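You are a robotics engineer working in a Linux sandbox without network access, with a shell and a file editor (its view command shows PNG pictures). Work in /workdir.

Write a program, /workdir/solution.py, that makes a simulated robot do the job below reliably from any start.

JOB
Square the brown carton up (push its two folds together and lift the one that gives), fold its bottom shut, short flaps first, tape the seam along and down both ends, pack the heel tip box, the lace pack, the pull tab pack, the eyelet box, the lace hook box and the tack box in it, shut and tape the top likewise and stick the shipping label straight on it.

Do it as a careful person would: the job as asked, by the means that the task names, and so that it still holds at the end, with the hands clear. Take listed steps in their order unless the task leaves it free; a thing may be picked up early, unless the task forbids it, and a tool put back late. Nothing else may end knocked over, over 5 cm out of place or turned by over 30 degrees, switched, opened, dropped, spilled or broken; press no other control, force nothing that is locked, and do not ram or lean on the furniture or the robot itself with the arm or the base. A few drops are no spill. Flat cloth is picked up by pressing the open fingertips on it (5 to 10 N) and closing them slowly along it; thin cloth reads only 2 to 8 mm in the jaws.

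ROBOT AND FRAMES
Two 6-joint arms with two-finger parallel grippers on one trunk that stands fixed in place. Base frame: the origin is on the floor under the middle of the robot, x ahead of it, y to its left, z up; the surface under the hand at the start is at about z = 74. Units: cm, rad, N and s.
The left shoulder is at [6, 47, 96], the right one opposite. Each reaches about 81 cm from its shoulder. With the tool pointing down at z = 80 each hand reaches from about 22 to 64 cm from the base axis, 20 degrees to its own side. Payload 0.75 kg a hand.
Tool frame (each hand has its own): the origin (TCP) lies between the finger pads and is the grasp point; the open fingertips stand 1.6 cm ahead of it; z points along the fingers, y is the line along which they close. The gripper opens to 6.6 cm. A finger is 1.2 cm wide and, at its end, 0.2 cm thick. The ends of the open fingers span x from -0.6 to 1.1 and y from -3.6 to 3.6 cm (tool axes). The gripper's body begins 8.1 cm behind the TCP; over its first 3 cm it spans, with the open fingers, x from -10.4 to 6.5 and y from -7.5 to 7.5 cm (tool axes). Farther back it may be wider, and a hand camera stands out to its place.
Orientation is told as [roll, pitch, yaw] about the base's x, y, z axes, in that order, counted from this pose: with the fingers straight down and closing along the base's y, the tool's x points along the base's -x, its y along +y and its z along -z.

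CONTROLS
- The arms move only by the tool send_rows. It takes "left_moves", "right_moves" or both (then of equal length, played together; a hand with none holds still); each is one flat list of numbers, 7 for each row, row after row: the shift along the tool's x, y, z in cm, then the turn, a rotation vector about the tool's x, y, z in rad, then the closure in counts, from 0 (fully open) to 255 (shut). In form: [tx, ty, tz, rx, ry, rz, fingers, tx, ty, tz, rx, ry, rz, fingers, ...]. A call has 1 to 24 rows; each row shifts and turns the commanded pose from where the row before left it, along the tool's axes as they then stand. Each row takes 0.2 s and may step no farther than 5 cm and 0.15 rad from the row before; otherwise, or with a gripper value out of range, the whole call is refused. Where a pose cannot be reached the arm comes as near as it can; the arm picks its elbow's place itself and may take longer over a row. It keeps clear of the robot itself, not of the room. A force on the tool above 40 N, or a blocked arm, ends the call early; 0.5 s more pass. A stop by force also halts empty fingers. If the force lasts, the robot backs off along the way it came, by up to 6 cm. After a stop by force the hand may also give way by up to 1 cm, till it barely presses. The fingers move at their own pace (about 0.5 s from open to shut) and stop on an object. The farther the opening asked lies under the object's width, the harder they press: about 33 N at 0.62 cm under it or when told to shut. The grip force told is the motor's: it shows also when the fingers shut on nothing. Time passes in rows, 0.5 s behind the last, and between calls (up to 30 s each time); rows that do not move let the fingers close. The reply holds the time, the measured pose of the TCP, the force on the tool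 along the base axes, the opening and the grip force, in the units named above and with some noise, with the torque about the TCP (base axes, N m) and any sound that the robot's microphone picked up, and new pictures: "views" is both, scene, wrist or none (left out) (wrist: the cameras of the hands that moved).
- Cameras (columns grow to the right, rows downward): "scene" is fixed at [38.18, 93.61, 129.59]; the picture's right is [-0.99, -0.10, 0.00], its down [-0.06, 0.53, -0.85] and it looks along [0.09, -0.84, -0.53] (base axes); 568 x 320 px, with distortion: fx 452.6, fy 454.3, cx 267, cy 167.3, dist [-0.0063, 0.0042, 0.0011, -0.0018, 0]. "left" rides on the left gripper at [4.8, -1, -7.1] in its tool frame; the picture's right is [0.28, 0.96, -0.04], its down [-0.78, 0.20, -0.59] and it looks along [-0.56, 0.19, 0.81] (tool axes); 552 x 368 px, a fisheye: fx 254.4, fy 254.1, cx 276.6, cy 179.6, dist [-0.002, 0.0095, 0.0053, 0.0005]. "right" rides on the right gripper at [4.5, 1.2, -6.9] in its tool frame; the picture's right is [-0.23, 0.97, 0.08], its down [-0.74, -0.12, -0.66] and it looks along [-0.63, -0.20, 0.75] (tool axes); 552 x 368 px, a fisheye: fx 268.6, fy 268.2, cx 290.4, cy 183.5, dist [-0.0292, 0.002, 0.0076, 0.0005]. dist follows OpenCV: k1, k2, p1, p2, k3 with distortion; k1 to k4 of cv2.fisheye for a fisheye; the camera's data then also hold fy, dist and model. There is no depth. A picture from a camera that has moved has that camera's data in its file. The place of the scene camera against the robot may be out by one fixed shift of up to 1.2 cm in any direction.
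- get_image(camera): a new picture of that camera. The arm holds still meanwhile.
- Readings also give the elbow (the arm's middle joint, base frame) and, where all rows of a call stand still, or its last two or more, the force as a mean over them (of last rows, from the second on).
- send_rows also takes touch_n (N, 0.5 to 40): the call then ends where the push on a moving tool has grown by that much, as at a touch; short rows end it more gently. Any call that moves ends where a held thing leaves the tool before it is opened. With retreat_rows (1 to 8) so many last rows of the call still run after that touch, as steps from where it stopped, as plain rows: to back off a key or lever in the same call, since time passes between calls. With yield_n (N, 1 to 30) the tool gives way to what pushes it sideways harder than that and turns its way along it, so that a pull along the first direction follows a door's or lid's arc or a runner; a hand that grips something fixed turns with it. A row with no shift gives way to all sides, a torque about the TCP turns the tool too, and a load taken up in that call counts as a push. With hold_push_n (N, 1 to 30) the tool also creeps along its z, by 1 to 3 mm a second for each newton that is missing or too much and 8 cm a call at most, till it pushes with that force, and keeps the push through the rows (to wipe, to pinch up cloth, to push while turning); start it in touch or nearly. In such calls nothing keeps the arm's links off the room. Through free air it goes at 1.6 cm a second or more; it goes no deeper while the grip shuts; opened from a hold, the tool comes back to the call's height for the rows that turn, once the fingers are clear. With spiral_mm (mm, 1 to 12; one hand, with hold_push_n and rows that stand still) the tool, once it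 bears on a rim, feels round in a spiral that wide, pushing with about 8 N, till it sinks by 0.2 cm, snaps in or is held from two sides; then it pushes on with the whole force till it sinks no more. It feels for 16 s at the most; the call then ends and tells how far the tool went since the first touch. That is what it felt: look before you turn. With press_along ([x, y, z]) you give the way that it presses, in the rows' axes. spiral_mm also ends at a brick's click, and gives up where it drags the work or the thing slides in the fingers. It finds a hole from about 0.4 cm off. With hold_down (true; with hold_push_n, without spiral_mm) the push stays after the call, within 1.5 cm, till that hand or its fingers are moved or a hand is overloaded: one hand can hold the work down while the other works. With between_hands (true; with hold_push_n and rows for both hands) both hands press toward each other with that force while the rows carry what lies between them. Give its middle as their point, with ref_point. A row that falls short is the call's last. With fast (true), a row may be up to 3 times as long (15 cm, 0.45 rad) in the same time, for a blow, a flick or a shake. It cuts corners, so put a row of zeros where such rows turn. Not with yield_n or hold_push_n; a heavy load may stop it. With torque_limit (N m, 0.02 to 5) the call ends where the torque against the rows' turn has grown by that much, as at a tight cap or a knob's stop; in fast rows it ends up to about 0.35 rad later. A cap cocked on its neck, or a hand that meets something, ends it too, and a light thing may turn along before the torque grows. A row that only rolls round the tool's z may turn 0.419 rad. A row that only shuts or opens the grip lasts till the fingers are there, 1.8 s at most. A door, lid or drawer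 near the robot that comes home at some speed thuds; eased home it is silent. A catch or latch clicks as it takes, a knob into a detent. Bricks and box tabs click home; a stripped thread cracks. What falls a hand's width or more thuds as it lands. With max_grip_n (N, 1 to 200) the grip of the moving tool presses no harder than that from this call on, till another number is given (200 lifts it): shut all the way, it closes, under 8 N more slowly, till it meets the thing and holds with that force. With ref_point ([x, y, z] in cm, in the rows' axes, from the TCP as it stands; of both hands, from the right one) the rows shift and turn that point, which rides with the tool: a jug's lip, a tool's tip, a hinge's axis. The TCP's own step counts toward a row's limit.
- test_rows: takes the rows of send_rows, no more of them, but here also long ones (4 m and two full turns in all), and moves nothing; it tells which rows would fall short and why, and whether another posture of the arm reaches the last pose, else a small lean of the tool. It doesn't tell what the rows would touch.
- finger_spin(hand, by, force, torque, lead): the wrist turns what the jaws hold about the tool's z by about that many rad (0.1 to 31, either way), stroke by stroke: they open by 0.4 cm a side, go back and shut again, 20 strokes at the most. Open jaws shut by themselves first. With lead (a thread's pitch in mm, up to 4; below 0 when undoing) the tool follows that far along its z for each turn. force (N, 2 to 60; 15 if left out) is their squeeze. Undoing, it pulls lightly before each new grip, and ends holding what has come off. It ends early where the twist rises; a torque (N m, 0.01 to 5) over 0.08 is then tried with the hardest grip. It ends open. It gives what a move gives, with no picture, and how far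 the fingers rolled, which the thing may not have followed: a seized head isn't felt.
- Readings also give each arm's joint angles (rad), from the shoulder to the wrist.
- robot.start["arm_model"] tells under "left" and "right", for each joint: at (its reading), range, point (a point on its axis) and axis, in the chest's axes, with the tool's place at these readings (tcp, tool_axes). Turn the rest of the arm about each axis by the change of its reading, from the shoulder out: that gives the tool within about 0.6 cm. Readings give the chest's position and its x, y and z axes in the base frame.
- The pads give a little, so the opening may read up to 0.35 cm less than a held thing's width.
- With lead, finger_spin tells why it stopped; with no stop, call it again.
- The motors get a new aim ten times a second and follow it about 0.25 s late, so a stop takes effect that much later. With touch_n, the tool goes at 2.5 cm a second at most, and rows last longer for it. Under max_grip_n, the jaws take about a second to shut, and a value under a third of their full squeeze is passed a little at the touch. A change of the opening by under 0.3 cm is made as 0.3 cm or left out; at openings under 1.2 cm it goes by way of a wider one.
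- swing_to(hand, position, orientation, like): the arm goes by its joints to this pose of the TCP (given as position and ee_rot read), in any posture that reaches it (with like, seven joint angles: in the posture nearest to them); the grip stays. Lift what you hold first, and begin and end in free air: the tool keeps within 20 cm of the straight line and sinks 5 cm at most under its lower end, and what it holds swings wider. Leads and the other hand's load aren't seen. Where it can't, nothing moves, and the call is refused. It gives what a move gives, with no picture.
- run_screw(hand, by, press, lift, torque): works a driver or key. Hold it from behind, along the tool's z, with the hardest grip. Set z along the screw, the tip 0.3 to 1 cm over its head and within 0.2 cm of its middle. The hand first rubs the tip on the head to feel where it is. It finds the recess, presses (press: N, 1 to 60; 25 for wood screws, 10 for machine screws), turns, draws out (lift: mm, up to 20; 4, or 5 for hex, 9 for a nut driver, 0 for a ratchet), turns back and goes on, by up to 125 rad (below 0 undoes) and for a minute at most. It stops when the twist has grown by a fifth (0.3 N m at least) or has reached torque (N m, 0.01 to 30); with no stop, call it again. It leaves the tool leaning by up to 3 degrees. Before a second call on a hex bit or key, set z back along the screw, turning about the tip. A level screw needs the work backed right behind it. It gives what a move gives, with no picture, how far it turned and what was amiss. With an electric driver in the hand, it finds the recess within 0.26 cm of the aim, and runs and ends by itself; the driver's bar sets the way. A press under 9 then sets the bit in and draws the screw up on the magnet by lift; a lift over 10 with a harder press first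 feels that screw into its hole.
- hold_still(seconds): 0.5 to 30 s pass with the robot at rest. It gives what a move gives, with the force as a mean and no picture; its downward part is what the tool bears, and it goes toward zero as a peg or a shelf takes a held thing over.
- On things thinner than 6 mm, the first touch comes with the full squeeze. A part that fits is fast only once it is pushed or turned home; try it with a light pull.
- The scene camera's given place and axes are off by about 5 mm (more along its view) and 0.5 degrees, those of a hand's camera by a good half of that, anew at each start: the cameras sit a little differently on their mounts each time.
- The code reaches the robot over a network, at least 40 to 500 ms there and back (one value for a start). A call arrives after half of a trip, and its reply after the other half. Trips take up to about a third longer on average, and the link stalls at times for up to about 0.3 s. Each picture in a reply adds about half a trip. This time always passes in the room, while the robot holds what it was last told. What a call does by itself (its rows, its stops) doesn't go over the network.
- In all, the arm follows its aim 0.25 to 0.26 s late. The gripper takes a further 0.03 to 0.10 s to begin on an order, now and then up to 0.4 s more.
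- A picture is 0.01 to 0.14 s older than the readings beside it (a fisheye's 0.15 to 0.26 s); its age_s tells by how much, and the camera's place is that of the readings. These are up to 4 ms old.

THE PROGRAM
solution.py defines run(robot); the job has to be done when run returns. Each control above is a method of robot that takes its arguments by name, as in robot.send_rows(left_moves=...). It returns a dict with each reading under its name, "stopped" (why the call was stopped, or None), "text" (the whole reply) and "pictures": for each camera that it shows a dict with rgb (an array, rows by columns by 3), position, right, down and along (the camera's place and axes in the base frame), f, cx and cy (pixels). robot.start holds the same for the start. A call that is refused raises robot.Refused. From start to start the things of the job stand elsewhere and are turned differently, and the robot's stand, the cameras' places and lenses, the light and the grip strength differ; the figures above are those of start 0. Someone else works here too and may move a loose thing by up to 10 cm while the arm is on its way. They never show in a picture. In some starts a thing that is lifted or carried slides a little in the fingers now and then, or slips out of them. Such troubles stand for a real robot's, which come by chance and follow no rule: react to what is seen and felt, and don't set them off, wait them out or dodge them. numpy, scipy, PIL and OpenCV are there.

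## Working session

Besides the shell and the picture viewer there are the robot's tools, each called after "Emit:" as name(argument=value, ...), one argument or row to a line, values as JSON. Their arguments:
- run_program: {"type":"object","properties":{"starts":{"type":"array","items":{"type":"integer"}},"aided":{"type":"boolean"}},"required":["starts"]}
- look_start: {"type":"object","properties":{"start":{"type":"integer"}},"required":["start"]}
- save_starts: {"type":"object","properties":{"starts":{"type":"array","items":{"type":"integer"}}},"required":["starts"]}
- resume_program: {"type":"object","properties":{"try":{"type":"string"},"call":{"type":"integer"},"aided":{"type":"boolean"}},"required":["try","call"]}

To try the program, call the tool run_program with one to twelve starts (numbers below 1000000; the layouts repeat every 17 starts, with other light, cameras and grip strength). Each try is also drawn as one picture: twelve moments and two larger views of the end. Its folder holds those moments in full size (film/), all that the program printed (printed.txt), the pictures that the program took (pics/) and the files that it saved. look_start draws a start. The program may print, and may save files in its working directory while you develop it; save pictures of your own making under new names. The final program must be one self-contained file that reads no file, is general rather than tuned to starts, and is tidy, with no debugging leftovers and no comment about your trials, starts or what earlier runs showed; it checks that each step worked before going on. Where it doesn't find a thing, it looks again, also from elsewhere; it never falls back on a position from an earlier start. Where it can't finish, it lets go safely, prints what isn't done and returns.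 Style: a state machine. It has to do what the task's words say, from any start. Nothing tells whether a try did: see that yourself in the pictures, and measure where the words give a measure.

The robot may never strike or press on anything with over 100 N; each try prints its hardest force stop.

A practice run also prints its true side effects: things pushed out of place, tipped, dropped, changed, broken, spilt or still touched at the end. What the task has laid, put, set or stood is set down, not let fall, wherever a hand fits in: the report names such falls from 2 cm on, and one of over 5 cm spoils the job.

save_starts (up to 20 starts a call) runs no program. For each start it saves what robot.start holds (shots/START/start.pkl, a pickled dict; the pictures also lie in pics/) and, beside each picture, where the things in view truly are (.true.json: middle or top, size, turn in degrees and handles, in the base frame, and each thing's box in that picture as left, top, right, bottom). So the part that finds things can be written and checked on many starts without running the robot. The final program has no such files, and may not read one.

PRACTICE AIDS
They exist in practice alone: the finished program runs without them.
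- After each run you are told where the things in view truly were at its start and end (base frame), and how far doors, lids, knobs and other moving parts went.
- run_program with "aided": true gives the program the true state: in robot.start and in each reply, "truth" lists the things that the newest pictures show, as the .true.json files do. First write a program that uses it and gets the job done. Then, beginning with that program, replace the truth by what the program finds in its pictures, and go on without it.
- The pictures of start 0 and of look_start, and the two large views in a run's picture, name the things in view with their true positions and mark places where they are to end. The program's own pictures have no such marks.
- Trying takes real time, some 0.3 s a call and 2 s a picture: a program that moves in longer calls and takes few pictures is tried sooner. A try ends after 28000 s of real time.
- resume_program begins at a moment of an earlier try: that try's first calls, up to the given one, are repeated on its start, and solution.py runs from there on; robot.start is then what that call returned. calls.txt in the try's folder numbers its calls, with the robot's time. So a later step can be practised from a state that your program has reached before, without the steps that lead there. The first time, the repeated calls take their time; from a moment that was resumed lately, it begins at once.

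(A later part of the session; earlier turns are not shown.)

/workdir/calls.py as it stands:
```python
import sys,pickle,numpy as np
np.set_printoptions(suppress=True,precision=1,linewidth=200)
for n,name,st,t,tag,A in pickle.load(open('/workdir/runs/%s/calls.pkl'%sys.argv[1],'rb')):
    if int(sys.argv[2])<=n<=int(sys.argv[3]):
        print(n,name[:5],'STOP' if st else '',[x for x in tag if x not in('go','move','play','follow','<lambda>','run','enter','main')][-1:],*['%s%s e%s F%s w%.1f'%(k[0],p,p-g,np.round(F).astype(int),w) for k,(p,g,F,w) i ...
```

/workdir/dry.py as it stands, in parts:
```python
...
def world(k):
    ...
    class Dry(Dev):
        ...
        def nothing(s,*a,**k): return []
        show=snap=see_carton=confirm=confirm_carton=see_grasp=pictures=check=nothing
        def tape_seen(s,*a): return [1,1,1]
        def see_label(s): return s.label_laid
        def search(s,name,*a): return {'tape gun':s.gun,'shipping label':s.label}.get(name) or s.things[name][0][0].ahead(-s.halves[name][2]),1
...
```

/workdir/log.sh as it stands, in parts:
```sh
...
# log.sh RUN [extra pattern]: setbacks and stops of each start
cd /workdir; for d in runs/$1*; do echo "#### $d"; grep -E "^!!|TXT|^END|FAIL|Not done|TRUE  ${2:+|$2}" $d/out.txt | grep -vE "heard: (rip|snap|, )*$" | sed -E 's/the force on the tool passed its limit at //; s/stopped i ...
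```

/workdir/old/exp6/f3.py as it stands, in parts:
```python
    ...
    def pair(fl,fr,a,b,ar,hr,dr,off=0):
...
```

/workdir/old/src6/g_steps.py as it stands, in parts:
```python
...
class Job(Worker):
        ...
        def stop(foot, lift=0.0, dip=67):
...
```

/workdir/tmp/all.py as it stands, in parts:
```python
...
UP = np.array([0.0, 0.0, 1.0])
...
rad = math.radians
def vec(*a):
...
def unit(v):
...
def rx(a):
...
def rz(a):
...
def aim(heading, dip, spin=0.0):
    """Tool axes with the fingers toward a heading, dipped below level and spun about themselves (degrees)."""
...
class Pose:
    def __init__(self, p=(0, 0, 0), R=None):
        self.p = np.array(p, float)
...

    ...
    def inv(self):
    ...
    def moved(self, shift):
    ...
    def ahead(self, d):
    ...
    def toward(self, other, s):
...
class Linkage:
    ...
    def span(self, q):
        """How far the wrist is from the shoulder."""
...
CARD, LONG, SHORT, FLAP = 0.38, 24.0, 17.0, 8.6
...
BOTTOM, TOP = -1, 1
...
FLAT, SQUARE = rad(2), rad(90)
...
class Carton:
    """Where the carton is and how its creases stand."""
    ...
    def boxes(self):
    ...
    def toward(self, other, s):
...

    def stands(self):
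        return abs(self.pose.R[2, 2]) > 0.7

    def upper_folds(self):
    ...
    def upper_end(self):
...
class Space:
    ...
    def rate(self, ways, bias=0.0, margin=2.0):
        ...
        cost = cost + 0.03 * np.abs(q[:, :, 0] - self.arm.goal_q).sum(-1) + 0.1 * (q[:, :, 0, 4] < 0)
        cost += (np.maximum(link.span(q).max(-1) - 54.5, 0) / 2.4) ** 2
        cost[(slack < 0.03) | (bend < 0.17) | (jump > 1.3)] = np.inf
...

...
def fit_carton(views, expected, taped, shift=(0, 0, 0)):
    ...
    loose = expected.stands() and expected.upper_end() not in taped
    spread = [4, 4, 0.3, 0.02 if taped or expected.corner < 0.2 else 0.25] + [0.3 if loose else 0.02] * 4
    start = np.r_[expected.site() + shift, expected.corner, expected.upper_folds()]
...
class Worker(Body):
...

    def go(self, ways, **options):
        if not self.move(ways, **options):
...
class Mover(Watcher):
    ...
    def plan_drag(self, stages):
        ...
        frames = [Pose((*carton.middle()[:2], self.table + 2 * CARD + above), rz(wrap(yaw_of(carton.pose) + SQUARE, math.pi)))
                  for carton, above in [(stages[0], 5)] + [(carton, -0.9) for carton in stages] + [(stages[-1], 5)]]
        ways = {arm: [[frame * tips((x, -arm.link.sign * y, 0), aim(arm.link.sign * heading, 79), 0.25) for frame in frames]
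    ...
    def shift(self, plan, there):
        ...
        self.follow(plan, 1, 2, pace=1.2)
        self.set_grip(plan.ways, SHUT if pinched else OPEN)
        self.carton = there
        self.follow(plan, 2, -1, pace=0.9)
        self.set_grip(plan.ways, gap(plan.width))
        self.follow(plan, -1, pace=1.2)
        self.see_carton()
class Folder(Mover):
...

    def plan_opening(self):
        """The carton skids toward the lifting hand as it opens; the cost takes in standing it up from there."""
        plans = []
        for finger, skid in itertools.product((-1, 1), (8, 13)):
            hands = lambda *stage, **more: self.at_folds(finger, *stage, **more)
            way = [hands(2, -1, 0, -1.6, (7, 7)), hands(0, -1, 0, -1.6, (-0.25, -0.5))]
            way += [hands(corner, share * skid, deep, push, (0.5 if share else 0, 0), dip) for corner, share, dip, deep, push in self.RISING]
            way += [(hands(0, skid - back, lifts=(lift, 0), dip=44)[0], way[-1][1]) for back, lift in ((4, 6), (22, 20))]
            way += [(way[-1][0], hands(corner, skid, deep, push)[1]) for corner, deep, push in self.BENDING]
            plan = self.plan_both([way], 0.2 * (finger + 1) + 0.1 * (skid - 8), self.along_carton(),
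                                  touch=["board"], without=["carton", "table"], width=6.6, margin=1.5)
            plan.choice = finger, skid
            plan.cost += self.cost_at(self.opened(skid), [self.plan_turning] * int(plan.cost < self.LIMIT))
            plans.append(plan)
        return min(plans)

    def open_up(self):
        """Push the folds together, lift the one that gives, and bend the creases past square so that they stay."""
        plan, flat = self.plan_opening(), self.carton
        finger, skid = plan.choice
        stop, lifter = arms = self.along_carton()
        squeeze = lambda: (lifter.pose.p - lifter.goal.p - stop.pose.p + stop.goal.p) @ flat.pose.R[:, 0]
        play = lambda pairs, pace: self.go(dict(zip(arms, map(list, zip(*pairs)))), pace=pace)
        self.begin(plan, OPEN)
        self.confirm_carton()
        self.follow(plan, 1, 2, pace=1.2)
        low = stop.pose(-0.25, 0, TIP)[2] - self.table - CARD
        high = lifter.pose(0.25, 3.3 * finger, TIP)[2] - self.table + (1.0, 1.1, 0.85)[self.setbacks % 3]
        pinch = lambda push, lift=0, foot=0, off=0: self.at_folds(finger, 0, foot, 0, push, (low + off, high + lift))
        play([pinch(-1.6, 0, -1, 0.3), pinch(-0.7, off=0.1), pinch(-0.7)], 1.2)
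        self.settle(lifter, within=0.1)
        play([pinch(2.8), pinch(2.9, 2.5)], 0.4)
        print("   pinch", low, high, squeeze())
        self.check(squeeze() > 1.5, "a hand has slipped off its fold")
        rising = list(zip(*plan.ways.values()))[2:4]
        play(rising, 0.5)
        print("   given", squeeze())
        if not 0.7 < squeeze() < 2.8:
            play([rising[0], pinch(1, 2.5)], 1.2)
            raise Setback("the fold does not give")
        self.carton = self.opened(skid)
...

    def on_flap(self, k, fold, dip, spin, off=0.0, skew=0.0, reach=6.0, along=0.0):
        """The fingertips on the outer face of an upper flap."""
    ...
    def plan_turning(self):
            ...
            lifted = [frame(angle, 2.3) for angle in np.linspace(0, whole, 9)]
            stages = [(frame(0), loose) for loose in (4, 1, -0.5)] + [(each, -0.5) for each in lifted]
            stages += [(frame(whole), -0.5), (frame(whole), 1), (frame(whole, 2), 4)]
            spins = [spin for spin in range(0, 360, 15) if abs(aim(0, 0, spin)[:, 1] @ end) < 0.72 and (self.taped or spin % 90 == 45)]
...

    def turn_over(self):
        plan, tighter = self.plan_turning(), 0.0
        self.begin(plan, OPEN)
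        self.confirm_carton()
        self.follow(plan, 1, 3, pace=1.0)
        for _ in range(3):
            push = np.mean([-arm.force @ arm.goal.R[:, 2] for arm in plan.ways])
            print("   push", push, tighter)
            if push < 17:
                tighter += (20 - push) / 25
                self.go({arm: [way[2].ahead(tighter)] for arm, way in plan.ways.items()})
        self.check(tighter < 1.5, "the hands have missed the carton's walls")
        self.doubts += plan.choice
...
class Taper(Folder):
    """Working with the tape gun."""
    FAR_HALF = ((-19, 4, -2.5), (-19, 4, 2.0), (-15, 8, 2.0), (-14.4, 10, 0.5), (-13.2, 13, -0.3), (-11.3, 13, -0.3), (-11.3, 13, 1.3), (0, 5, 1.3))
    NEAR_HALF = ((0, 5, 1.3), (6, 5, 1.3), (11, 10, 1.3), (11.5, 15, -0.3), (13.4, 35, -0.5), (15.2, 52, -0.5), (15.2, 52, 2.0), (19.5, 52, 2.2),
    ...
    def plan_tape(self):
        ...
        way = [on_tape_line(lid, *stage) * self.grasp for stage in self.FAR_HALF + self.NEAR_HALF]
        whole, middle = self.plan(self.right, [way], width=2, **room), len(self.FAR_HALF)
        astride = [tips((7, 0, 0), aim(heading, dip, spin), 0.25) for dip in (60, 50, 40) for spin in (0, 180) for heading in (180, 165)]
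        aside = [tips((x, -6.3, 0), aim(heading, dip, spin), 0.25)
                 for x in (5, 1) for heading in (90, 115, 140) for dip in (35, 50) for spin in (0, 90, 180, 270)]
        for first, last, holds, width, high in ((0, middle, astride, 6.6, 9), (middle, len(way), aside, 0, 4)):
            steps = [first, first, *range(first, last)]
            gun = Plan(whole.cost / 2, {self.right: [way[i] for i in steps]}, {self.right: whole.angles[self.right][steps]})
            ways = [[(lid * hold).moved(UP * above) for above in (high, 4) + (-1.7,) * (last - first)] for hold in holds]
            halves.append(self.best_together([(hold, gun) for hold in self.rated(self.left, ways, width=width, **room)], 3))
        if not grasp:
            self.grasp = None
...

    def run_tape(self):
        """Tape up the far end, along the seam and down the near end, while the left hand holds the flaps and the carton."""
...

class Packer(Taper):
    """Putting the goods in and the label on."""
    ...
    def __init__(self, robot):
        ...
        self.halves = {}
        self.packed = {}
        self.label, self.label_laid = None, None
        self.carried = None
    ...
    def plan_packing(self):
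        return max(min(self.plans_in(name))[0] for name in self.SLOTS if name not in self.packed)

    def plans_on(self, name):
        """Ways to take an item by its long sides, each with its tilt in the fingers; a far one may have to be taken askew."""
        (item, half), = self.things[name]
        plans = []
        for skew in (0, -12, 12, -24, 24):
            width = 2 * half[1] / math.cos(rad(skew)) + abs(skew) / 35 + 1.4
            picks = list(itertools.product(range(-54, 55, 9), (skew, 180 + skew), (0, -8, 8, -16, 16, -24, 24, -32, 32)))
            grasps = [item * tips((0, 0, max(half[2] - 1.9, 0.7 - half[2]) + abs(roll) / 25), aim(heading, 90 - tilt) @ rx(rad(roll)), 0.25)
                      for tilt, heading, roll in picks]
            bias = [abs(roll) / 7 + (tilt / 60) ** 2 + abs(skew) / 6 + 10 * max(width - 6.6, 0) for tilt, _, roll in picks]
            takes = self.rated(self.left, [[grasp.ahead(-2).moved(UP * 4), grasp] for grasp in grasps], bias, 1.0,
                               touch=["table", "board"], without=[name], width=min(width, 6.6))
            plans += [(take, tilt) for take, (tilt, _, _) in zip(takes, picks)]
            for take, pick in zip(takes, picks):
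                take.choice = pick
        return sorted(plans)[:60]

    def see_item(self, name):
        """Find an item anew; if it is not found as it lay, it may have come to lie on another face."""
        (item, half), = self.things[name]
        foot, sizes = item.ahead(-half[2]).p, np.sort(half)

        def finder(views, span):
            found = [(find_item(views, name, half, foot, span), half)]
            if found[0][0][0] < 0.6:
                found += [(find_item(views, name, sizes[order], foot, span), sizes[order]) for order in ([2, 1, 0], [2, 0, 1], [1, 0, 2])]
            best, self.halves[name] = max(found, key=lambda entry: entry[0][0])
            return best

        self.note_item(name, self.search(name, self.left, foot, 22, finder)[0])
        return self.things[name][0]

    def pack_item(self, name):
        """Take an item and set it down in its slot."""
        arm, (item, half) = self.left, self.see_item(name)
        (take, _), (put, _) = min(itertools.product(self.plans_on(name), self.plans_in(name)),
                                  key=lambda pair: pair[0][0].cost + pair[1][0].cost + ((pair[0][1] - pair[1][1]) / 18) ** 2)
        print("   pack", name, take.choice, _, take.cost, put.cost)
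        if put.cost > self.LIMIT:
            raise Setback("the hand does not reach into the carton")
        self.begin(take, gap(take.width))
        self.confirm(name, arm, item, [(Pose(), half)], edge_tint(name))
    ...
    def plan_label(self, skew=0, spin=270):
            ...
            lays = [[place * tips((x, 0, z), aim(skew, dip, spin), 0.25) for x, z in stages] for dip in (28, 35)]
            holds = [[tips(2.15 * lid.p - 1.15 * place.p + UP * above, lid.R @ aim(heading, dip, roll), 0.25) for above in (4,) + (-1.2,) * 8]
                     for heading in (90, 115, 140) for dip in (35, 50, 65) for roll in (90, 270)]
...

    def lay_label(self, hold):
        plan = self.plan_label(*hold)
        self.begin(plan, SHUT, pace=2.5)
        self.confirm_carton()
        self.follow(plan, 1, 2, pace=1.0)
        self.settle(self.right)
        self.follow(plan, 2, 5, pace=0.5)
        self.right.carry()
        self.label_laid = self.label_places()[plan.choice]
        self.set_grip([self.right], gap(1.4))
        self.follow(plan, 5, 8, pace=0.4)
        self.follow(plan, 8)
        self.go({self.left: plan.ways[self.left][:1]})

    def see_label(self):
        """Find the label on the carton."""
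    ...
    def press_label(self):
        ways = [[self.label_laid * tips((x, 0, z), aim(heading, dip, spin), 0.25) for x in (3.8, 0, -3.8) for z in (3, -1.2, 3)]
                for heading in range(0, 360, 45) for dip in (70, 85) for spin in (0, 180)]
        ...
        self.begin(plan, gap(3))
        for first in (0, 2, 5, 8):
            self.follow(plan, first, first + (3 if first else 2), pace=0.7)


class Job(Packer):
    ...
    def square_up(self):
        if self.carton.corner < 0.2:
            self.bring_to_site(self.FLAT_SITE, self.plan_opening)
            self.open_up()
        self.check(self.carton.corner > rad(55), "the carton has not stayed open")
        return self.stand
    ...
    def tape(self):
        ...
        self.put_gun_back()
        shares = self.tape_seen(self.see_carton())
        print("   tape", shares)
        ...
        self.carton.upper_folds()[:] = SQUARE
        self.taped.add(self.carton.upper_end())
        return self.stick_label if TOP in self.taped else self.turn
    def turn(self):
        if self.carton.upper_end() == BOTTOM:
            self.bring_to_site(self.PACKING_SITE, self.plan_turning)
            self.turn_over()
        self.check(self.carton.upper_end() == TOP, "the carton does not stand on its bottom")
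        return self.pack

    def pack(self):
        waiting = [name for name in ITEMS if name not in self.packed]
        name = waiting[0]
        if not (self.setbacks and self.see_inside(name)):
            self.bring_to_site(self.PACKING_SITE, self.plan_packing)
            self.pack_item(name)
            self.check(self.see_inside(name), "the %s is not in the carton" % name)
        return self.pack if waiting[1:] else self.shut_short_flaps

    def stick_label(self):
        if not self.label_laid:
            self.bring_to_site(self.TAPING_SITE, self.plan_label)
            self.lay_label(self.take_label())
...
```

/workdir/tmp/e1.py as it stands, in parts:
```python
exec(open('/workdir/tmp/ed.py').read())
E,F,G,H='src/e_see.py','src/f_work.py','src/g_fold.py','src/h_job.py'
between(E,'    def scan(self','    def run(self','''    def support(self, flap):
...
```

View /workdir/tmp/m.png

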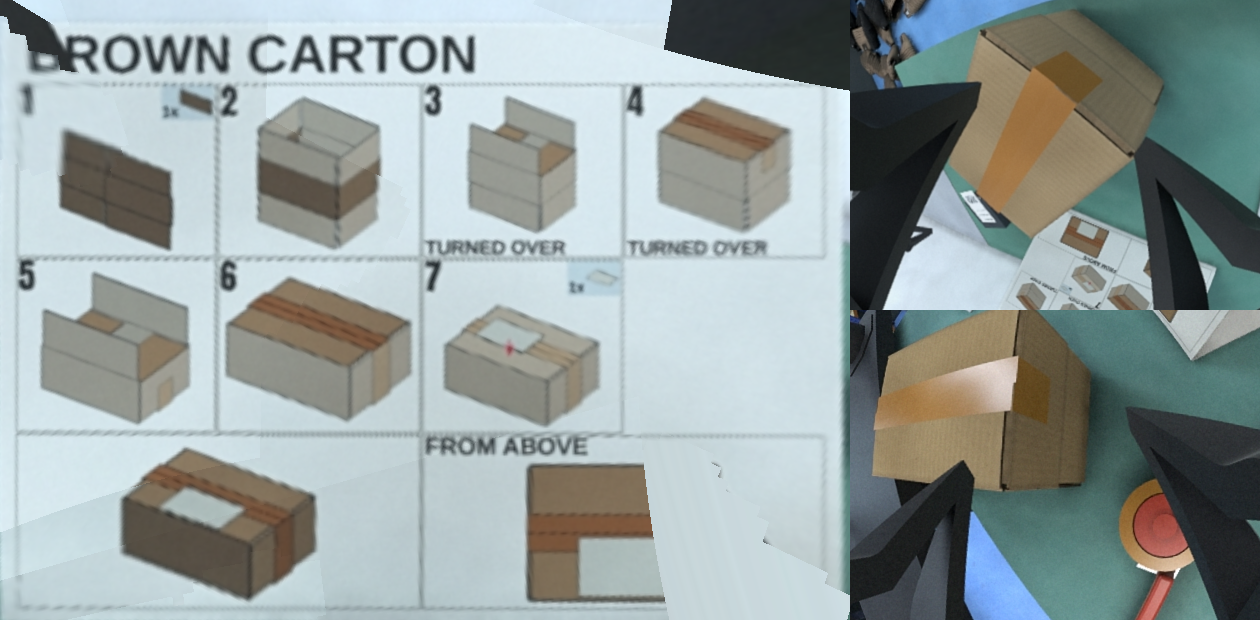

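```bash
cd /workdir; python3 calls.py 077_start102 195 200 r; python3 calls.py 077_start102 272 278 r; python3 calls.py 077_start102 385 392 l;  python3 calls.py 077_start107 288 293 l; sed -n '/== pack/,$p' runs/077_start102/out.txt | grep -vE "share|confirm carton|seen|site| at " | sed -E 's/([0-9]\.[0-9]{2})[0-9]+/\1/g; s/\[\(.*//; s/z\[.*//' | cut -c1-110 | head -50
```

```text
195 send_  ['set_grip'] r[ 37.1 -35.2  74.7] e[-0.   0.1 -0.1] F[0 1 8] w2.2
196 send_ STOP ['take_gun'] r[ 37.7 -35.3  89.3] e[0.6 0.  0.5] F[5 2 3] w0.0
197 swing  ['take_gun'] r[ 37.8 -35.3  89.3] e[0. 0. 0.] F[-3 -1 -3] w0.0
198 send_  ['let_go'] r[ 37.7 -35.2  89.3] e[-0.  0.  0.] F[-1  0 -4] w0.0
199 send_  ['let_go'] r[ 37.7 -35.2  89.3] e[-0.  0.  0.] F[-2  2 -4] w0.0
200 send_  ['let_go'] r[ 37.8 -35.3  89.3] e[0. 0. 0.] F[1 0 0] w1.5
272 send_  ['take_gun'] r[ 38.5 -35.6  88.9] e[ 0.1 -0.3 -0. ] F[  2  -1 -15] w2.2
273 send_  ['set_grip'] r[ 38.5 -35.7  88.9] e[ 0.1 -0.3 -0. ] F[  2   1 -14] w2.2
274 send_  ['arrives'] r[ 38.5 -35.7  88.9] e[ 0.1 -0.3 -0. ] F[  3   1 -13] w2.2
275 send_ STOP ['arrives'] r[ 42.9 -33.   93.9] e[  6.3 -26.6 -10.3] F[-4 -2 -2] w0.0
276 swing  ['arrives'] r[ 43. -33.  94.] e[0.1 0.  0.1] F[ 5  2 -1] w0.0
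277 send_  ['let_go'] r[ 43. -33.  94.] e[0.1 0.  0.1] F[3 0 0] w0.0
278 send_  ['let_go'] r[ 43. -33.  94.] e[0.1 0.  0.1] F[ 4  2 -1] w0.0
385 send_  ['pack_item'] l[60.3 33.8 75.6] e[-0.   0.   0.1] F[0 1 6] w5.6
386 send_  ['pack_item'] l[60.3 33.7 75.5] e[-0.  -0.1 -0. ] F[-10   2   5] w4.2
387 send_  ['pack_item'] l[60.2 34.2 81.6] e[-0.1 -0.   0.2] F[-1  0 -8] w4.3
388 send_ STOP ['arrives'] l[60.1 33.9 82.4] e[ 23.8  26.6 -13.8] F[6 0 1] w0.0
389 swing  ['arrives'] l[60.1 33.9 82.4] e[0. 0. 0.] F[ 6 -1 -2] w0.0
390 send_  ['let_go'] l[60.1 33.9 82.4] e[0. 0. 0.] F[ 8  0 -1] w1.5
391 send_  ['let_go'] l[59.9 34.5 87.4] e[-0.  -0.   0.1] F[-1  0 -9] w1.5
392 send_  ['let_go'] l[59.9 34.5 87.4] e[-0.1 -0.   0.1] F[ 0 -2 -9] w1.5
288 send_  ['pack_item'] l[44.1 30.1 75.5] e[-0. -0. -0.] F[ 5 -1  7] w4.3
289 send_ STOP ['pack_item'] l[44.  30.3 81.9] e[ 0.1 -0.1  0.3] F[ 7 -3  2] w1.2
290 swing  ['pack_item'] l[44.  30.3 81.9] e[-0.   0.1 -0. ] F[-5  2 -3] w0.1
291 send_  ['let_go'] l[44.1 30.3 81.9] e[ 0.  0. -0.] F[-1  0 -3] w1.6
292 send_  ['let_go'] l[43.8 30.7 86.8] e[ 0.  0. -0.] F[ -1   0 -10] w1.6
293 send_  ['let_go'] l[43.7 30.7 86.9] e[0.  0.1 0.1] F[ 0  0 -9] w1.6
== pack #363 t889 real1175 cpu63
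   search heel tip box 0.86 [67.68 41.83 74.46]
   pack heel tip box (-27, 0, 0) -20 0.73 0.31
   #365 begin pack_item cost 0.7 choice (-27, 0, 0) ['l']
   confirm heel tip box 0.86 [ 0.06 -0.01 -0.03] 0.00
   #371 begin pack_item cost 0.3 choice 33 ['l']
       TRUE  (37.5 8.7 79.4) yaw -84.0 up 1.00 corner 89.2 [-1  0  1  0]
   inside heel tip box 0.81 [8.76 3.45 0.01] 
== pack #380 t927 real1220 cpu66
   search lace pack 0.86 [60.22 33.58 74.5 ]
   pack lace pack (-9, 0, 8) -16 1.32 0.25
   #382 begin pack_item cost 1.3 choice (-9, 0, 8) ['l']
   confirm lace pack 0.86 [-0.    0.03 -0.23] -0.00
   #387 begin pack_item cost 0.3 choice 31 ['l']
   TXT 388 stopped in row 1 (left hand): the held thing left the tool
!! #389 pack stopped in row 1 (left hand): the held thing left the tool; the commanded pose i 
== pack #397 t951 real1249 cpu69
   inside lace pack 0.0 [-15.45 -12.38   0.  ] 
       TRUE  (37.5 8.7 79.4) yaw -84.0 up 1.00 corner 89.2 [-1  0  1  0]
   inside lace pack 0.07 [15.37 12.5   0.  ] 
   search lace pack 0.88 [60.38 33.87 74.38]
   pack lace pack (-9, 180, 0) -16 1.28 0.42
   #405 begin pack_item cost 1.3 choice (-9, 180, 0) ['l']
   confirm lace pack 0.86 [-0.   -0.11 -0.05] 0.00
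   #411 begin pack_item cost 0.4 choice 31 ['l']
       TRUE  (38.1 8.5 79.4) yaw -83.4 up 1.00 corner 89.2 [-1  0  1  0]
   inside lace pack 0.83 [ 6.3  -4.53 -0.05] 
== pack #421 t999 real1312 cpu75
   search pull tab pack 0.87 [73.37 34.39 74.45]
   pack pull tab pack (-27, 180, -24) -24 4.40 0.36
   #423 begin pack_item cost 4.4 choice (-27, 180, -24) ['l']
   confirm pull tab pack 0.85 [ 0.02 -0.13 -0.26] 0.00
!! #428 pack the hand has missed the pull tab pack 
== pack #436 t1033 real1351 cpu78
   inside pull tab pack 0.0 [ 6.7 -3.3  0. ] 
       TRUE  (38.1 8.5 79.4) yaw -83.4 up 1.00 corner 89.2 [-1  0  1  0]
   inside pull tab pack 0.0 [ 7.09 -5.18  0.  ] 
   search pull tab pack 0.87 [74.39 33.24 74.44]
   pack pull tab pack (-27, 180, -32) -28 5.30 0.22
   #444 begin pack_item cost 5.3 choice (-27, 180, -32) ['l']
   confirm pull tab pack 0.85 [ 0.18 -0.08 -0.15] 0.00
!! #448 pack the hand has missed the pull tab pack 
== pack #456 t1063 real1391 cpu85
   inside pull tab pack 0.0 [ 6.43 -3.73  0.  ] 
   inside pull tab pack 0.0 [13.21 -7.75  0.  ] 
   search pull tab pack 0.71 [75.9  31.04 74.47]
   pack pull tab pack (-27, 180, -32) -24 7.00 0.14
   #464 begin pack_item cost 7.0 choice (-27, 180, -32) ['l']
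   confirm pull tab pack 0.79 [ 0.06 -0.16 -0.26] 0.00
!! #468 pack the hand has missed the pull tab pack 
```

```bash
cd /workdir; sed -n '/calibrated/,/== stand/p' runs/077_start108/out.txt | grep -vE "share|confirm carton|search" | sed -E 's/([0-9]\.[0-9]{2})[0-9]+/\1/g; s/z\[.*//; s/the force on the tool passed its limit at//' | cut -c1-170 | head -24; python3 calls.py 077_start108 108 128 l | cut -c1-100; grep -n "def open_up" runs/077_start108/solution.py
```

```text
   calibrated 0.70 0.94 [34.78 17.96 -1.27 73.7 ] [-0.25  0.2  -0.55  1.62 -0.49  3.91] [-0.42  0.22 -0.2  -0.41  1.2   1.94]
== take_stock #106 t246 real215 cpu4
   off [ 0.28 -0.24  0.09]
== square_up #112 t257 real230 cpu9
   site 67 4.18
   shift to [ 35.12   8.6  -87.16]
   #112 begin shift cost 1.6 choice 0 ['l', 'r']
   TXT 116 stopped in row 5 (left hand):  44 N
   TXT 119 stopped in row 2 (left hand):  41 N
   TXT 122 stopped in row 2 (left hand):  40 N
!! #124 square_up stopped in row 2 (left hand):  40 N (th [('square_up', 1967), ('bring_to_site', 1340), ('shift', 2150), ('shift', 1347), ('follow', 1116), ('go', 1120)]
   #124 at l tip[33.7 20.9 74.9] e[-0.07 -0.01 -0.01] F[-2.  0. -1.] w6.61
   #124 at r tip[42.9 -6.1 75.1] e[0. 0. 0.] F[-1. -2.  1.] w6.61
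       seen  (37.5 10.0 74.4) yaw -72.3 up 0.00 corner 2.0 [0 0 0 0]
== square_up #132 t290 real269 cpu14
   site 65 4.42
   shift to [  34.58    7.27 -101.14]
   #132 begin shift cost 1.7 choice 0 ['l', 'r']
   TXT 135 stopped in row 5 (left hand):  43 N
   TXT 138 stopped in row 2 (left hand):  40 N
   TXT 141 stopped in row 2 (left hand):  42 N
!! #143 square_up stopped in row 2 (left hand):  42 N (th [('square_up', 1967), ('bring_to_site', 1340), ('shift', 2150), ('shift', 1347), ('follow', 1116), ('go', 1120)]
   #143 at l tip[34.1 21.1 75. ] e[-0.01 -0.02  0.  ] F[ 1. -1. -1.] w6.61
   #143 at r tip[43.2 -5.8 75.1] e[0. 0. 0.] F[-2. -3.  1.] w6.61
109 send_  ['arrives'] l[38.8 40.3 95.6] e[ 0.  -0.1 -0.2] F[-13   5  -4] w6.6
111 send_  ['arrives'] l[32.8 59.9 91.9] e[ 0.3  0.1 -0. ] F[1 3 5] w6.6
113 send_  ['arrives'] l[37.8 41.7 82.8] e[ 0.   0.1 -0.1] F[-10  -1   4] w6.6
114 send_  ['arrives'] l[33.8 21.1 79.2] e[-0.  -0.  -0.3] F[-8  8  4] w6.6
116 send_ STOP ['shift'] l[33.7 20.9 74.9] e[-0.1 -0.2  1.3] F[0 0 5] w6.6
117 swing  ['shift'] l[33.7 20.9 74.9] e[-0.  0. -0.] F[-2  1 -1] w6.6
118 swing  ['shift'] l[33.7 20.9 74.9] e[-0.  0. -0.] F[-1  0 -1] w6.6
119 send_ STOP ['shift'] l[33.7 20.9 74.9] e[-0.1 -0.2  1.3] F[ 0 -1  5] w6.6
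120 swing  [] l[33.7 20.9 74.9] e[ 0.  -0.   0.1] F[-2  1 -1] w6.6
121 swing  [] l[33.7 20.9 74.9] e[ 0.  -0.   0.1] F[-1  1 -1] w6.6
122 send_ STOP [] l[33.8 20.9 74.9] e[-0.  -0.2  1.3] F[ 2 -1  4] w6.6
123 swing  [] l[33.7 20.9 74.9] e[-0.1 -0.  -0. ] F[-1  0  0] w6.6
124 swing  [] l[33.7 20.9 74.9] e[-0.1 -0.  -0. ] F[-2  0 -1] w6.6
125 send_  ['let_go'] l[33.7 20.9 74.9] e[-0.1  0.  -0. ] F[-1  1  0] w6.6
126 send_  ['let_go'] l[33.7 21.5 79.9] e[0.1 0.1 0. ] F[ 4 -5 -8] w6.6
127 send_  ['let_go'] l[33.7 21.5 80. ] e[0.1 0.  0.1] F[ 9 -8 -6] w6.6
128 send_  ['let_go'] l[33.7 21.5 80. ] e[0.1 0.  0.1] F[ 8 -8 -6] w6.6
1402:    def open_up(self):
```

```bash
cd /workdir; python3 - <<'EOF'
import sys; sys.path.insert(0,'tmp')
from ed import *
W,G,H='src/f_work.py','src/g_fold.py','src/h_job.py'
sub(W,'''    def go(self, ways, **options):''','''    def press(self, pushes, force, give):
        """Move each hand on in its direction till it bears with this force, or its arm gives by so much."""
        for _ in range(6):
            steps = {arm: min((force + arm.force @ way) / 25, give + (arm.pose.p - arm.goal.p) @ way) for arm, way in pushes.items()}
            if max(steps.values()) > 0.12:
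                self.go({arm: [arm.goal.moved(step * pushes[arm])] for arm, step in steps.items() if step > 0.12})
        print("   pressed", [(round(-arm.force @ way), round((arm.goal.p - arm.pose.p) @ way, 1)) for arm, way in pushes.items()])

    def follow_pressing(self, plan, first, last, **options):
        """Go on with a plan, as far off it as pressing has brought the hands."""
        self.go({arm: [pose.moved(arm.goal.p - way[first - 1].p) for pose in way[first:last]] for arm, way in plan.ways.items()}, **options)

    def go(self, ways, **options):''')
sub(G,"[(carton, -0.9) for carton in stages]","[(carton, 0.2) for carton in stages]")
sub(G,'''        self.set_grip(plan.ways, SHUT if pinched else OPEN)
        self.carton = there
        self.follow(plan, 2, -1, pace=0.9)
        self.set_grip(plan.ways, gap(plan.width))
''','''        if pinched:
            self.set_grip(plan.ways, SHUT)
        self.doubts.append(self.carton.toward(there, 0.5))
        self.carton = there
        for first in (2, 4):
            if not there.stands():
                self.press(dict.fromkeys(plan.ways, -UP), 22, 1.3)
            self.follow_pressing(plan, first, first + 2, pace=0.9)
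        if pinched:
            self.set_grip(plan.ways, gap(plan.width))
''')
between(G,"    def turn_over(self):",None,'''    def turn_over(self):
        plan = self.plan_turning()
        self.begin(plan, OPEN)
        self.confirm_carton()
        self.follow(plan, 1, 3, pace=1.0)
        self.press({arm: unit(way[2].p - way[1].p) for arm, way in plan.ways.items()}, 20, 1.1)
        self.doubts += plan.choice
        self.follow_pressing(plan, 3, -2, pace=1.0)
        self.carton = plan.choice[-1]
        self.follow(plan, -2, pace=1.0)
        self.see_carton()
''')
sub(G,"for loose in (4, 1, -0.5)] + [(each, -0.5) for each in lifted]","for loose in (4, 1, -0.3)] + [(each, -0.3) for each in lifted]")
sub(G,"(frame(whole), -0.5)","(frame(whole), -0.3)")
between(G,"    def plan_opening(self):","    def on_flap(",'''    def plan_opening(self):
        """The carton skids toward the lifting hand as it opens; the cost takes in standing it up from there."""
        now, plans, rising = math.degrees(self.carton.corner), [], np.array(self.RISING).T
        rising = np.array([np.interp(np.maximum(rising[0], now), rising[0], column) for column in rising])
        rising[1] -= rising[1, 0]
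        for finger, skid in itertools.product((-1, 1), (8, 13)):
            hands = lambda *stage, **more: self.at_folds(finger, *stage, **more)
            way = [hands(now, -1, 0, -1.6, lifts, rising[2, 0]) for lifts in ((7, 7), (0.4, -0.6))]
            way += [hands(corner, share * skid, deep, push, (0.5 if share else 0, 0), dip) for corner, share, dip, deep, push in rising.T]
            skid *= rising[1, -1]
            way += [(hands(0, skid - back, lifts=(lift, 0), dip=44)[0], way[-1][1]) for back, lift in ((4, 6), (22, 20))]
            way += [(way[-1][0], hands(corner, skid, deep, push)[1]) for corner, deep, push in self.BENDING]
            plan = self.plan_both([way], 0.2 * (finger + 1) + 0.1 * (skid - 8), self.along_carton(),
                                  touch=["board"], without=["carton", "table"], width=6.6, margin=1.5)
            plan.choice = finger, skid
            plan.cost += self.cost_at(self.opened(skid), [self.plan_turning] * int(plan.cost < self.LIMIT))
            plans.append(plan)
        return min(plans)

    def lift_fold(self, plan):
        """Feel for the table, push the folds of the flat carton together, and lift the one that gives."""
        (stop, lifter), finger = self.along_carton(), plan.choice[0]
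        squeeze = lambda: (lifter.pose.p - lifter.goal.p - stop.pose.p + stop.goal.p) @ self.carton.pose.R[:, 0]
        play = lambda pairs, pace: self.go(dict(zip((stop, lifter), map(list, zip(*pairs)))), pace=pace)
        play([self.at_folds(finger, 0, -1, 0, -1.6, (-0.25, -0.5))], 1.2)
        low = stop.pose(-0.25, 0, TIP)[2] - self.table - CARD
        high = lifter.pose(0.25, 3.3 * finger, TIP)[2] - self.table + (1.0, 1.1, 0.85)[self.setbacks % 3]
        pinch = lambda push, lift=0, foot=0, off=0: self.at_folds(finger, 0, foot, 0, push, (low + off, high + lift))
        play([pinch(-1.6, 0, -1, 0.3), pinch(-0.7, off=0.1), pinch(-0.7)], 1.2)
        self.settle(lifter, within=0.1)
        play([pinch(2.8), pinch(2.9, 2.5)], 0.4)
        print("   pinch", low, high, squeeze())
        self.check(squeeze() > 1.5, "a hand has slipped off its fold")
        rising = list(zip(*plan.ways.values()))[2:4]
        play(rising, 0.5)
        print("   given", squeeze())
        if not 0.7 < squeeze() < 2.8:
            play([rising[0], pinch(1, 2.5)], 1.2)
            raise Setback("the fold does not give")

    def open_up(self):
        """Raise the fold, and bend the creases past square so that they stay."""
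        plan = self.plan_opening()
        self.begin(plan, OPEN)
        self.confirm_carton()
        self.follow(plan, 1, 2, pace=1.2)
        self.doubts += [Carton(self.carton.pose, rad(corner)) for corner in (15, 45)]
        if self.carton.is_flat():
            self.lift_fold(plan)
        else:
            self.follow(plan, 2, 4, pace=0.8)
        self.carton = self.opened(plan.choice[1])
        self.follow(plan, 4, 8, pace=1.2)
        self.follow(plan, 8, 10)
        self.follow(plan, 10, 14, pace=1.2)
        self.wait(5)
        self.follow(plan, 14, pace=1.2)
        self.see_carton()

''')
sub('src/b_model.py','''    def stands(self):''','''    def is_flat(self):
        return self.corner < rad(5)

    def stands(self):''')
sub('src/e_see.py',"expected.corner < 0.2","expected.is_flat()")
sub(H,'''        if self.carton.corner < 0.2:
            self.bring_to_site(self.FLAT_SITE, self.plan_opening)
            self.open_up()
        self.check(self.carton.corner > rad(55), "the carton has not stayed open")''','''        if self.carton.is_flat():
            self.bring_to_site(self.FLAT_SITE, self.plan_opening)
        if self.carton.corner < rad(72):
            self.open_up()
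        self.check(self.carton.corner > rad(72), "the carton has not stayed open")''')
sub(H,'''        if self.carton.upper_end() == BOTTOM:
            self.bring_to_site(self.PACKING_SITE, self.plan_turning)
            self.turn_over()''','''        if self.carton.upper_end() == BOTTOM:
            if self.carton.stands():
                self.bring_to_site(self.PACKING_SITE, self.plan_turning)
            self.turn_over()''')
sub('src/d_plan.py',"link.span(q).max(-1) - 54.5, 0)","link.span(q).max(-1) + 4 * self.arm.mass[0] - 54.5, 0)")
# taping
between(H,"    FAR_HALF =","    def __init__",'''    FAR_HALF = ((-20, 4, -2), (-20, 4, 2), (-17.5, 6, 2), (-15, 8, 2), (-14.4, 10, 0.8), (-13.2, 13, -0.1), (-11, 13, -0.3), (-11, 13, 1.3), (0, 5, 1.3))
    NEAR_HALF = ((0, 5, 1.3), (6, 5, 1.3), (11, 10, 1.3), (11.5, 15, -0.3), (13.4, 35, -0.5), (15.2, 52, -0.5), (15.2, 52, 2), (17.3, 52, 2), (19.5, 52, 2),
                 (19.5, 30, 1), (19.5, 30, -2.5), (14, 30, -4))

''')
between(H,"        whole, middle = self.plan(self.right","        if not grasp:",'''        whole, middle = self.plan(self.right, [way], width=2, **room), len(self.FAR_HALF)
        astride = [tips((7, 0, 0), aim(heading, dip, spin), 0.25) for dip in (60, 50, 40) for spin in (0, 180) for heading in (180, 165)]
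        aside = [tips((x, -6.3, 0), aim(heading, dip, spin), 0.25)
                 for x in (5, 1) for heading in (90, 115, 140) for dip in (35, 50) for spin in (0, 90, 180, 270)]
        for first, last, holds, width, high in ((0, middle, astride, 6.6, 9), (middle, len(way), aside, 0, 4)):
            steps = [first, first, *range(first, last)]
            gun = Plan(whole.cost / 2, {self.right: [way[i] for i in steps]}, {self.right: whole.angles[self.right][steps]})
            ways = [[(lid * hold).moved(UP * above) for above in (high, 4) + (-0.4,) * (last - first)] for hold in holds]
            halves.append(self.best_together([(hold, gun) for hold in self.rated(self.left, ways, width=width, **room)], 3))
''')
between(H,"    def run_tape(self):","class Packer(",'''    def roll(self, *stages):
        self.go({self.right: [on_tape_line(self.carton.lid(), *stage) * self.grasp for stage in stages]}, pace=0.5)

    def roll_on_wall(self, stages):
        """The tape takes only under a firm press, which is told by how far the arm gives at the roller. Gives the last press."""
        arm, press = self.right, stages[0][2]
        for s, lean, _ in stages:
            for _ in range(4):
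                self.roll((s, lean, press))
                given = self.carton.lid().R[:, 0] @ ((arm.pose * self.grasp.inv()).p - (arm.goal * self.grasp.inv()).p) * np.sign(s)
                if given > 1.8:
                    break
                press = min(press + 1.2 * (2.1 - given), 4.5)
            print("   wall %.1f press %.1f given %.1f" % (s, press, given))
        return press

    def run_tape(self):
        """Tape up the far end, along the seam and down the near end, while the left hand holds the flaps and the carton."""
        left, far = self.left, self.plan_tape()
        near = far.choice
        self.begin(far, OPEN, SHUT, pace=2.5)
        self.confirm_carton()
        self.follow(far, 1, 3, pace=1.0)
        self.press({left: -UP}, 28, 2.1)
        self.carton.upper_folds()[:] = SQUARE
        self.roll_on_wall(self.FAR_HALF[1:4])
        self.roll(*self.FAR_HALF[4:])
        self.go({left: far.ways[left][1:2]})
        self.travel({left: near.angles[left][0]}, SHUT)
        self.go({left: near.ways[left][2:3]}, pace=1.0)
        self.press({left: -UP}, 28, 2.1)
        self.roll(*self.NEAR_HALF[1:6])
        self.cut_tape(self.roll_on_wall(self.NEAR_HALF[6:9]))
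        self.go({left: near.ways[left][1:2]})

    def cut_tape(self, press):
        """Tip the blade into the tape and draw back; again and farther, if no snap is heard."""
        end, lean, _ = self.NEAR_HALF[8]
        for tip in (22, 27, 32):
            self.roll((end, lean, press), (end, lean - tip, press - 1))
            if not self.tape_hangs_on():
                break
        self.roll(*self.NEAR_HALF[-2:])

    def tape_seen(self, views):
        """The share of the seam, and of the strip down each end, that the pictures show under tape."""
        lid, shares = self.carton.lid(), []
        views = views + self.look(*((arm, lid(end * LONG / 2, 0, -3), 24, lid.R @ (-end, 0, -1)) for arm, end in ((self.left, 1), (self.right, -1))))
        for view in views:
            view.hide(self.carton.boxes())
        for first, last in ((-11, 11), (-18, -15), (15, 18)):
            strip = np.array([[on_tape_line(lid, s, 0, ROLLER - 0.1)(0, 0, y) for s in np.linspace(first, last, 12)] for y in (-0.8, 0.8)])
            shares.append(float((plan_view(views, strip, TAPE) + 0.1 >= plan_view(views, strip, CARDBOARD)).mean()))
        return shares


''')
between(H,"        shares = self.tape_seen(","        self.taped.add(",'''        views = self.see_carton()
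        self.check(self.carton.upper_folds()[::2].min() > rad(68), "the tape does not hold the flaps")
        self.carton.upper_folds()[:] = SQUARE
        shares = self.tape_seen(views)
        print("   tape", shares)
        self.check(min(shares) > 0.7, "the tape does not run along the seam and down both ends")
''')
# items
between(H,"    def plans_on(self, name):","    def see_item(",'''    def plans_on(self, name):
        """Ways to take an item by its long sides, each with its tilt in the fingers; a far one may have to be taken askew."""
        (item, half), = self.things[name]
        plans = []
        for skew in (0, -12, 12, -24, 24):
            width = 2 * half[1] / math.cos(rad(skew)) + abs(skew) / 35 + 1.4
            height = lambda roll: max(2 * half[2] - 1.9, 0.7, 0.3 + width / 2 * abs(math.sin(rad(roll))))
            rolls = [roll for roll in range(-32, 33, 8) if height(roll) + half[1] * abs(math.tan(rad(roll))) < 2 * half[2] - 0.55]
            picks = list(itertools.product(range(-54, 55, 9), (skew, 180 + skew), rolls))
            grasps = [item * tips((0, 0, height(roll) - half[2]), aim(heading, 90 - tilt) @ rx(rad(roll)), 0.25) for tilt, heading, roll in picks]
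            bias = [abs(roll) / 5 / half[2] + (tilt / 60) ** 2 + abs(skew) / 6 + 10 * max(width - 6.6, 0) for tilt, _, roll in picks]
            takes = self.rated(self.left, [[grasp.ahead(-2).moved(UP * 4), grasp] for grasp in grasps], bias, 1.0,
                               touch=["table", "board"], without=[name], width=min(width, 6.6))
            plans += [(take, tilt) for take, (tilt, _, _) in zip(takes, picks)]
            for take, pick in zip(takes, picks):
                take.choice = pick
        return sorted(plans)[:60]

    def turn_item(self, name):
        """Push one end of an item round, so that it points more toward the shoulder."""
        (item, half), = self.things[name]
        x, y, _ = -np.sign(item.inv()(self.left.link.shoulder))
        pivot, spot = vec(-2 * x, 0, 0), (half + (-0.8, 0.3, -0.8)) * (x, -y, -1)
        arc = [item(pivot + rz(rad(angle) * x * y) @ (spot - pivot)) + UP * above for angle, above in ((-12, 6), (-12, 0), (15, 0), (45, 0), (35, 0), (35, 6))]
        heading = math.degrees(math.atan2(*(item.p - self.left.link.shoulder)[1::-1]))
        ways = [[tips(point, aim(heading + skew, dip, spin), 0.25) for point in arc] for skew in (0, -25, 25) for dip in (35, 45, 55, 70, 85) for spin in (0, 180)]
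        plan = self.plan(self.left, ways, touch=["table", "board"], without=[name], width=0, margin=1.0)
        self.begin(plan, SHUT)
        self.follow(plan, 1, pace=0.8)

''')
between(H,"    def pack_item(self, name):","        print(\"   pack\"",'''    def pack_item(self, name):
        """Take an item and set it down in its slot."""
        arm, (item, half) = self.left, self.see_item(name)
        if self.plans_on(name)[0][0].cost > 7 - self.setbacks:
            self.turn_item(name)
            item, half = self.see_item(name)
        (take, _), (put, _) = min(itertools.product(self.plans_on(name), self.plans_in(name)),
                                  key=lambda pair: pair[0][0].cost + pair[1][0].cost + ((pair[0][1] - pair[1][1]) / 18) ** 2)
''')
between(H,"    def pack(self):","    def stick_label(",'''    def pack(self):
        """An item that gives trouble waits till the others are out of its way."""
        if not (self.setbacks and self.see_inside(self.waiting[0])):
            if self.setbacks == 3:
                self.waiting.append(self.waiting.pop(0))
            self.bring_to_site(self.PACKING_SITE, self.plan_packing)
            self.pack_item(self.waiting[0])
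            self.check(self.see_inside(self.waiting[0]), "the %s is not in the carton" % self.waiting[0])
        del self.waiting[0]
        return self.pack if self.waiting else self.shut_short_flaps

''')
sub(H,"        self.packed = {}\n","        self.waiting, self.packed = list(ITEMS), {}\n")
sub(H,"for name in self.SLOTS if name not in self.packed)","for name in self.waiting)")
# label
sub(H,"for above in (4,) + (-1.2,) * 8]","for above in (4,) + (0,) * 8]")
between(H,"    def lay_label(self, hold):","    def see_label(",'''    def lay_label(self, hold):
        arm, plan = self.right, self.plan_label(*hold)
        self.begin(plan, SHUT, pace=2.5)
        self.confirm_carton()
        self.follow(plan, 1, 2, pace=1.0)
        self.press({self.left: -UP}, 20, 1.4)
        self.settle(arm)
        self.go({arm: plan.ways[arm][2:5]}, pace=0.5)
        arm.carry()
        self.label_laid = self.label_places()[plan.choice]
        self.set_grip([arm], gap(1.4))
        self.go({arm: plan.ways[arm][5:8]}, pace=0.4)
        self.go({arm: plan.ways[arm][8:], self.left: [None, plan.ways[self.left][0]]})

''')
sub(H,"for z in (3, -1.2, 3)]","for z in (3, 0, 3)]")
sub(H,'''        for first in (0, 2, 5, 8):
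            self.follow(plan, first, first + (3 if first else 2), pace=0.7)
''','''        for first, last in ((1, 2), (2, 5), (5, 8)):
            self.follow(plan, first, last, pace=1.0)
            self.press(dict.fromkeys(plan.ways, -UP), 20, 1.3)
        self.follow(plan, 8)
''')
sub('dry.py',"show=snap=","press=show=snap=")
sub('dry.py',"        def see_label(s)","        def roll_on_wall(s,st): s.roll(*st); return 2\n        def turn_item(s,name):\n            Dev.turn_item(s,name); (item,half),=s.things[name]; x,y,_=-np.sign(item.inv()(s.left.link.shoulder)); s.things[name]=[(item*Pose((-2*x,0,0),rz(.75*x*y))*Pose((2*x,0,0)),half)]\n        def see_label(s)")
EOF
./mk.sh exp/all.py; time ./dryall.sh
```

```text
#### layout 0
   #115 begin pack_item cost 4.2 choice (36, 0, 16) ['l']
== finish #222 t682 real44 cpu44
#### layout 1
   #5 begin open_up cost 14.2 choice (-1, np.float64(13.0 ['l', 'r']
!! #5 square_up the hands have no room to work [('square_up', 2017), ('open_up', 1446), ('begin', 2202), ('begin', 1112)]
#### layout 2
   #83 begin turn_over cost 4.9 choice [<L.Carton object at ['l', 'r']
== finish #226 t700 real47 cpu101
#### layout 3
== finish #223 t699 real58 cpu159
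#### layout 4
   #45 begin fold_long cost 4.5 choice 14 ['l', 'r']
   #107 begin pack_item cost 6.6 choice (-27, 0, -16) ['l']
   #146 begin turn_item cost 4.7 choice 2 ['l']
   #149 begin pack_item cost 8.0 choice (45, 192, -16) ['l']
== finish #234 t719 real94 cpu251
#### layout 5
== finish #218 t686 real41 cpu292
#### layout 6
   #5 begin open_up cost 6.5 choice (1, np.float64(8.0)) ['l', 'r']
   #83 begin turn_over cost 7.4 choice [<L.Carton object at ['l', 'r']
   #90 begin pack_item cost 5.0 choice (-27, 180, 16) ['l']
   #196 begin shift cost 4.6 choice 10 ['l', 'r']
== finish #222 t711 real63 cpu354
#### layout 7
!! #95 pack the left arm finds no free way [('pack', 2074), ('pack_item', 1853), ('begin', 2202), ('begin', 1117), ('travel', 1177), ('route', 1150), ('route', 
#### layout 8
   #45 begin fold_long cost 4.5 choice 14 ['l', 'r']
   #206 begin take_label cost 4.3 choice 13 ['r']
== finish #224 t697 real54 cpu434
#### layout 9
== finish #232 t718 real75 cpu74
#### layout 10
   #82 begin turn_over cost 8.8 choice [<L.Carton object at ['l', 'r']
   #134 begin pack_item cost 4.1 choice 14 ['l']
== finish #237 t730 real120 cpu193
#### layout 11
   #97 begin pack_item cost 4.1 choice (-18, 180, 16) ['l']
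== finish #224 t697 real46 cpu238
#### layout 12
   #202 begin take_label cost 4.6 choice 34 ['r']
== finish #221 t688 real55 cpu292
#### layout 13
   #114 begin pack_item cost 6.8 choice (-27, 168, -16) ['l']
== finish #224 t702 real77 cpu368
#### layout 14
   #45 begin fold_long cost 4.5 choice 14 ['l', 'r']
   #108 begin pack_item cost 4.9 choice (-27, 156, 0) ['l']
   #117 begin turn_item cost 38.7 choice 4 ['l']
!! #117 pack the hands have no room to work [('pack', 2074), ('pack_item', 1846), ('turn_item', 26), ('turn_item', 1824), ('begin', 2202), ('begin', 1112)]
#### layout 15
== finish #220 t692 real61 cpu454
#### layout 16
!! #33 shut_short_flaps the left arm finds no free way [('shut_short_flaps', 2031), ('fold_short', 1482), ('begin', 2202), ('begin', 1117), ('travel', 1171), ('
real	7m50.385s
user	14m55.943s
sys	0m1.554s
```

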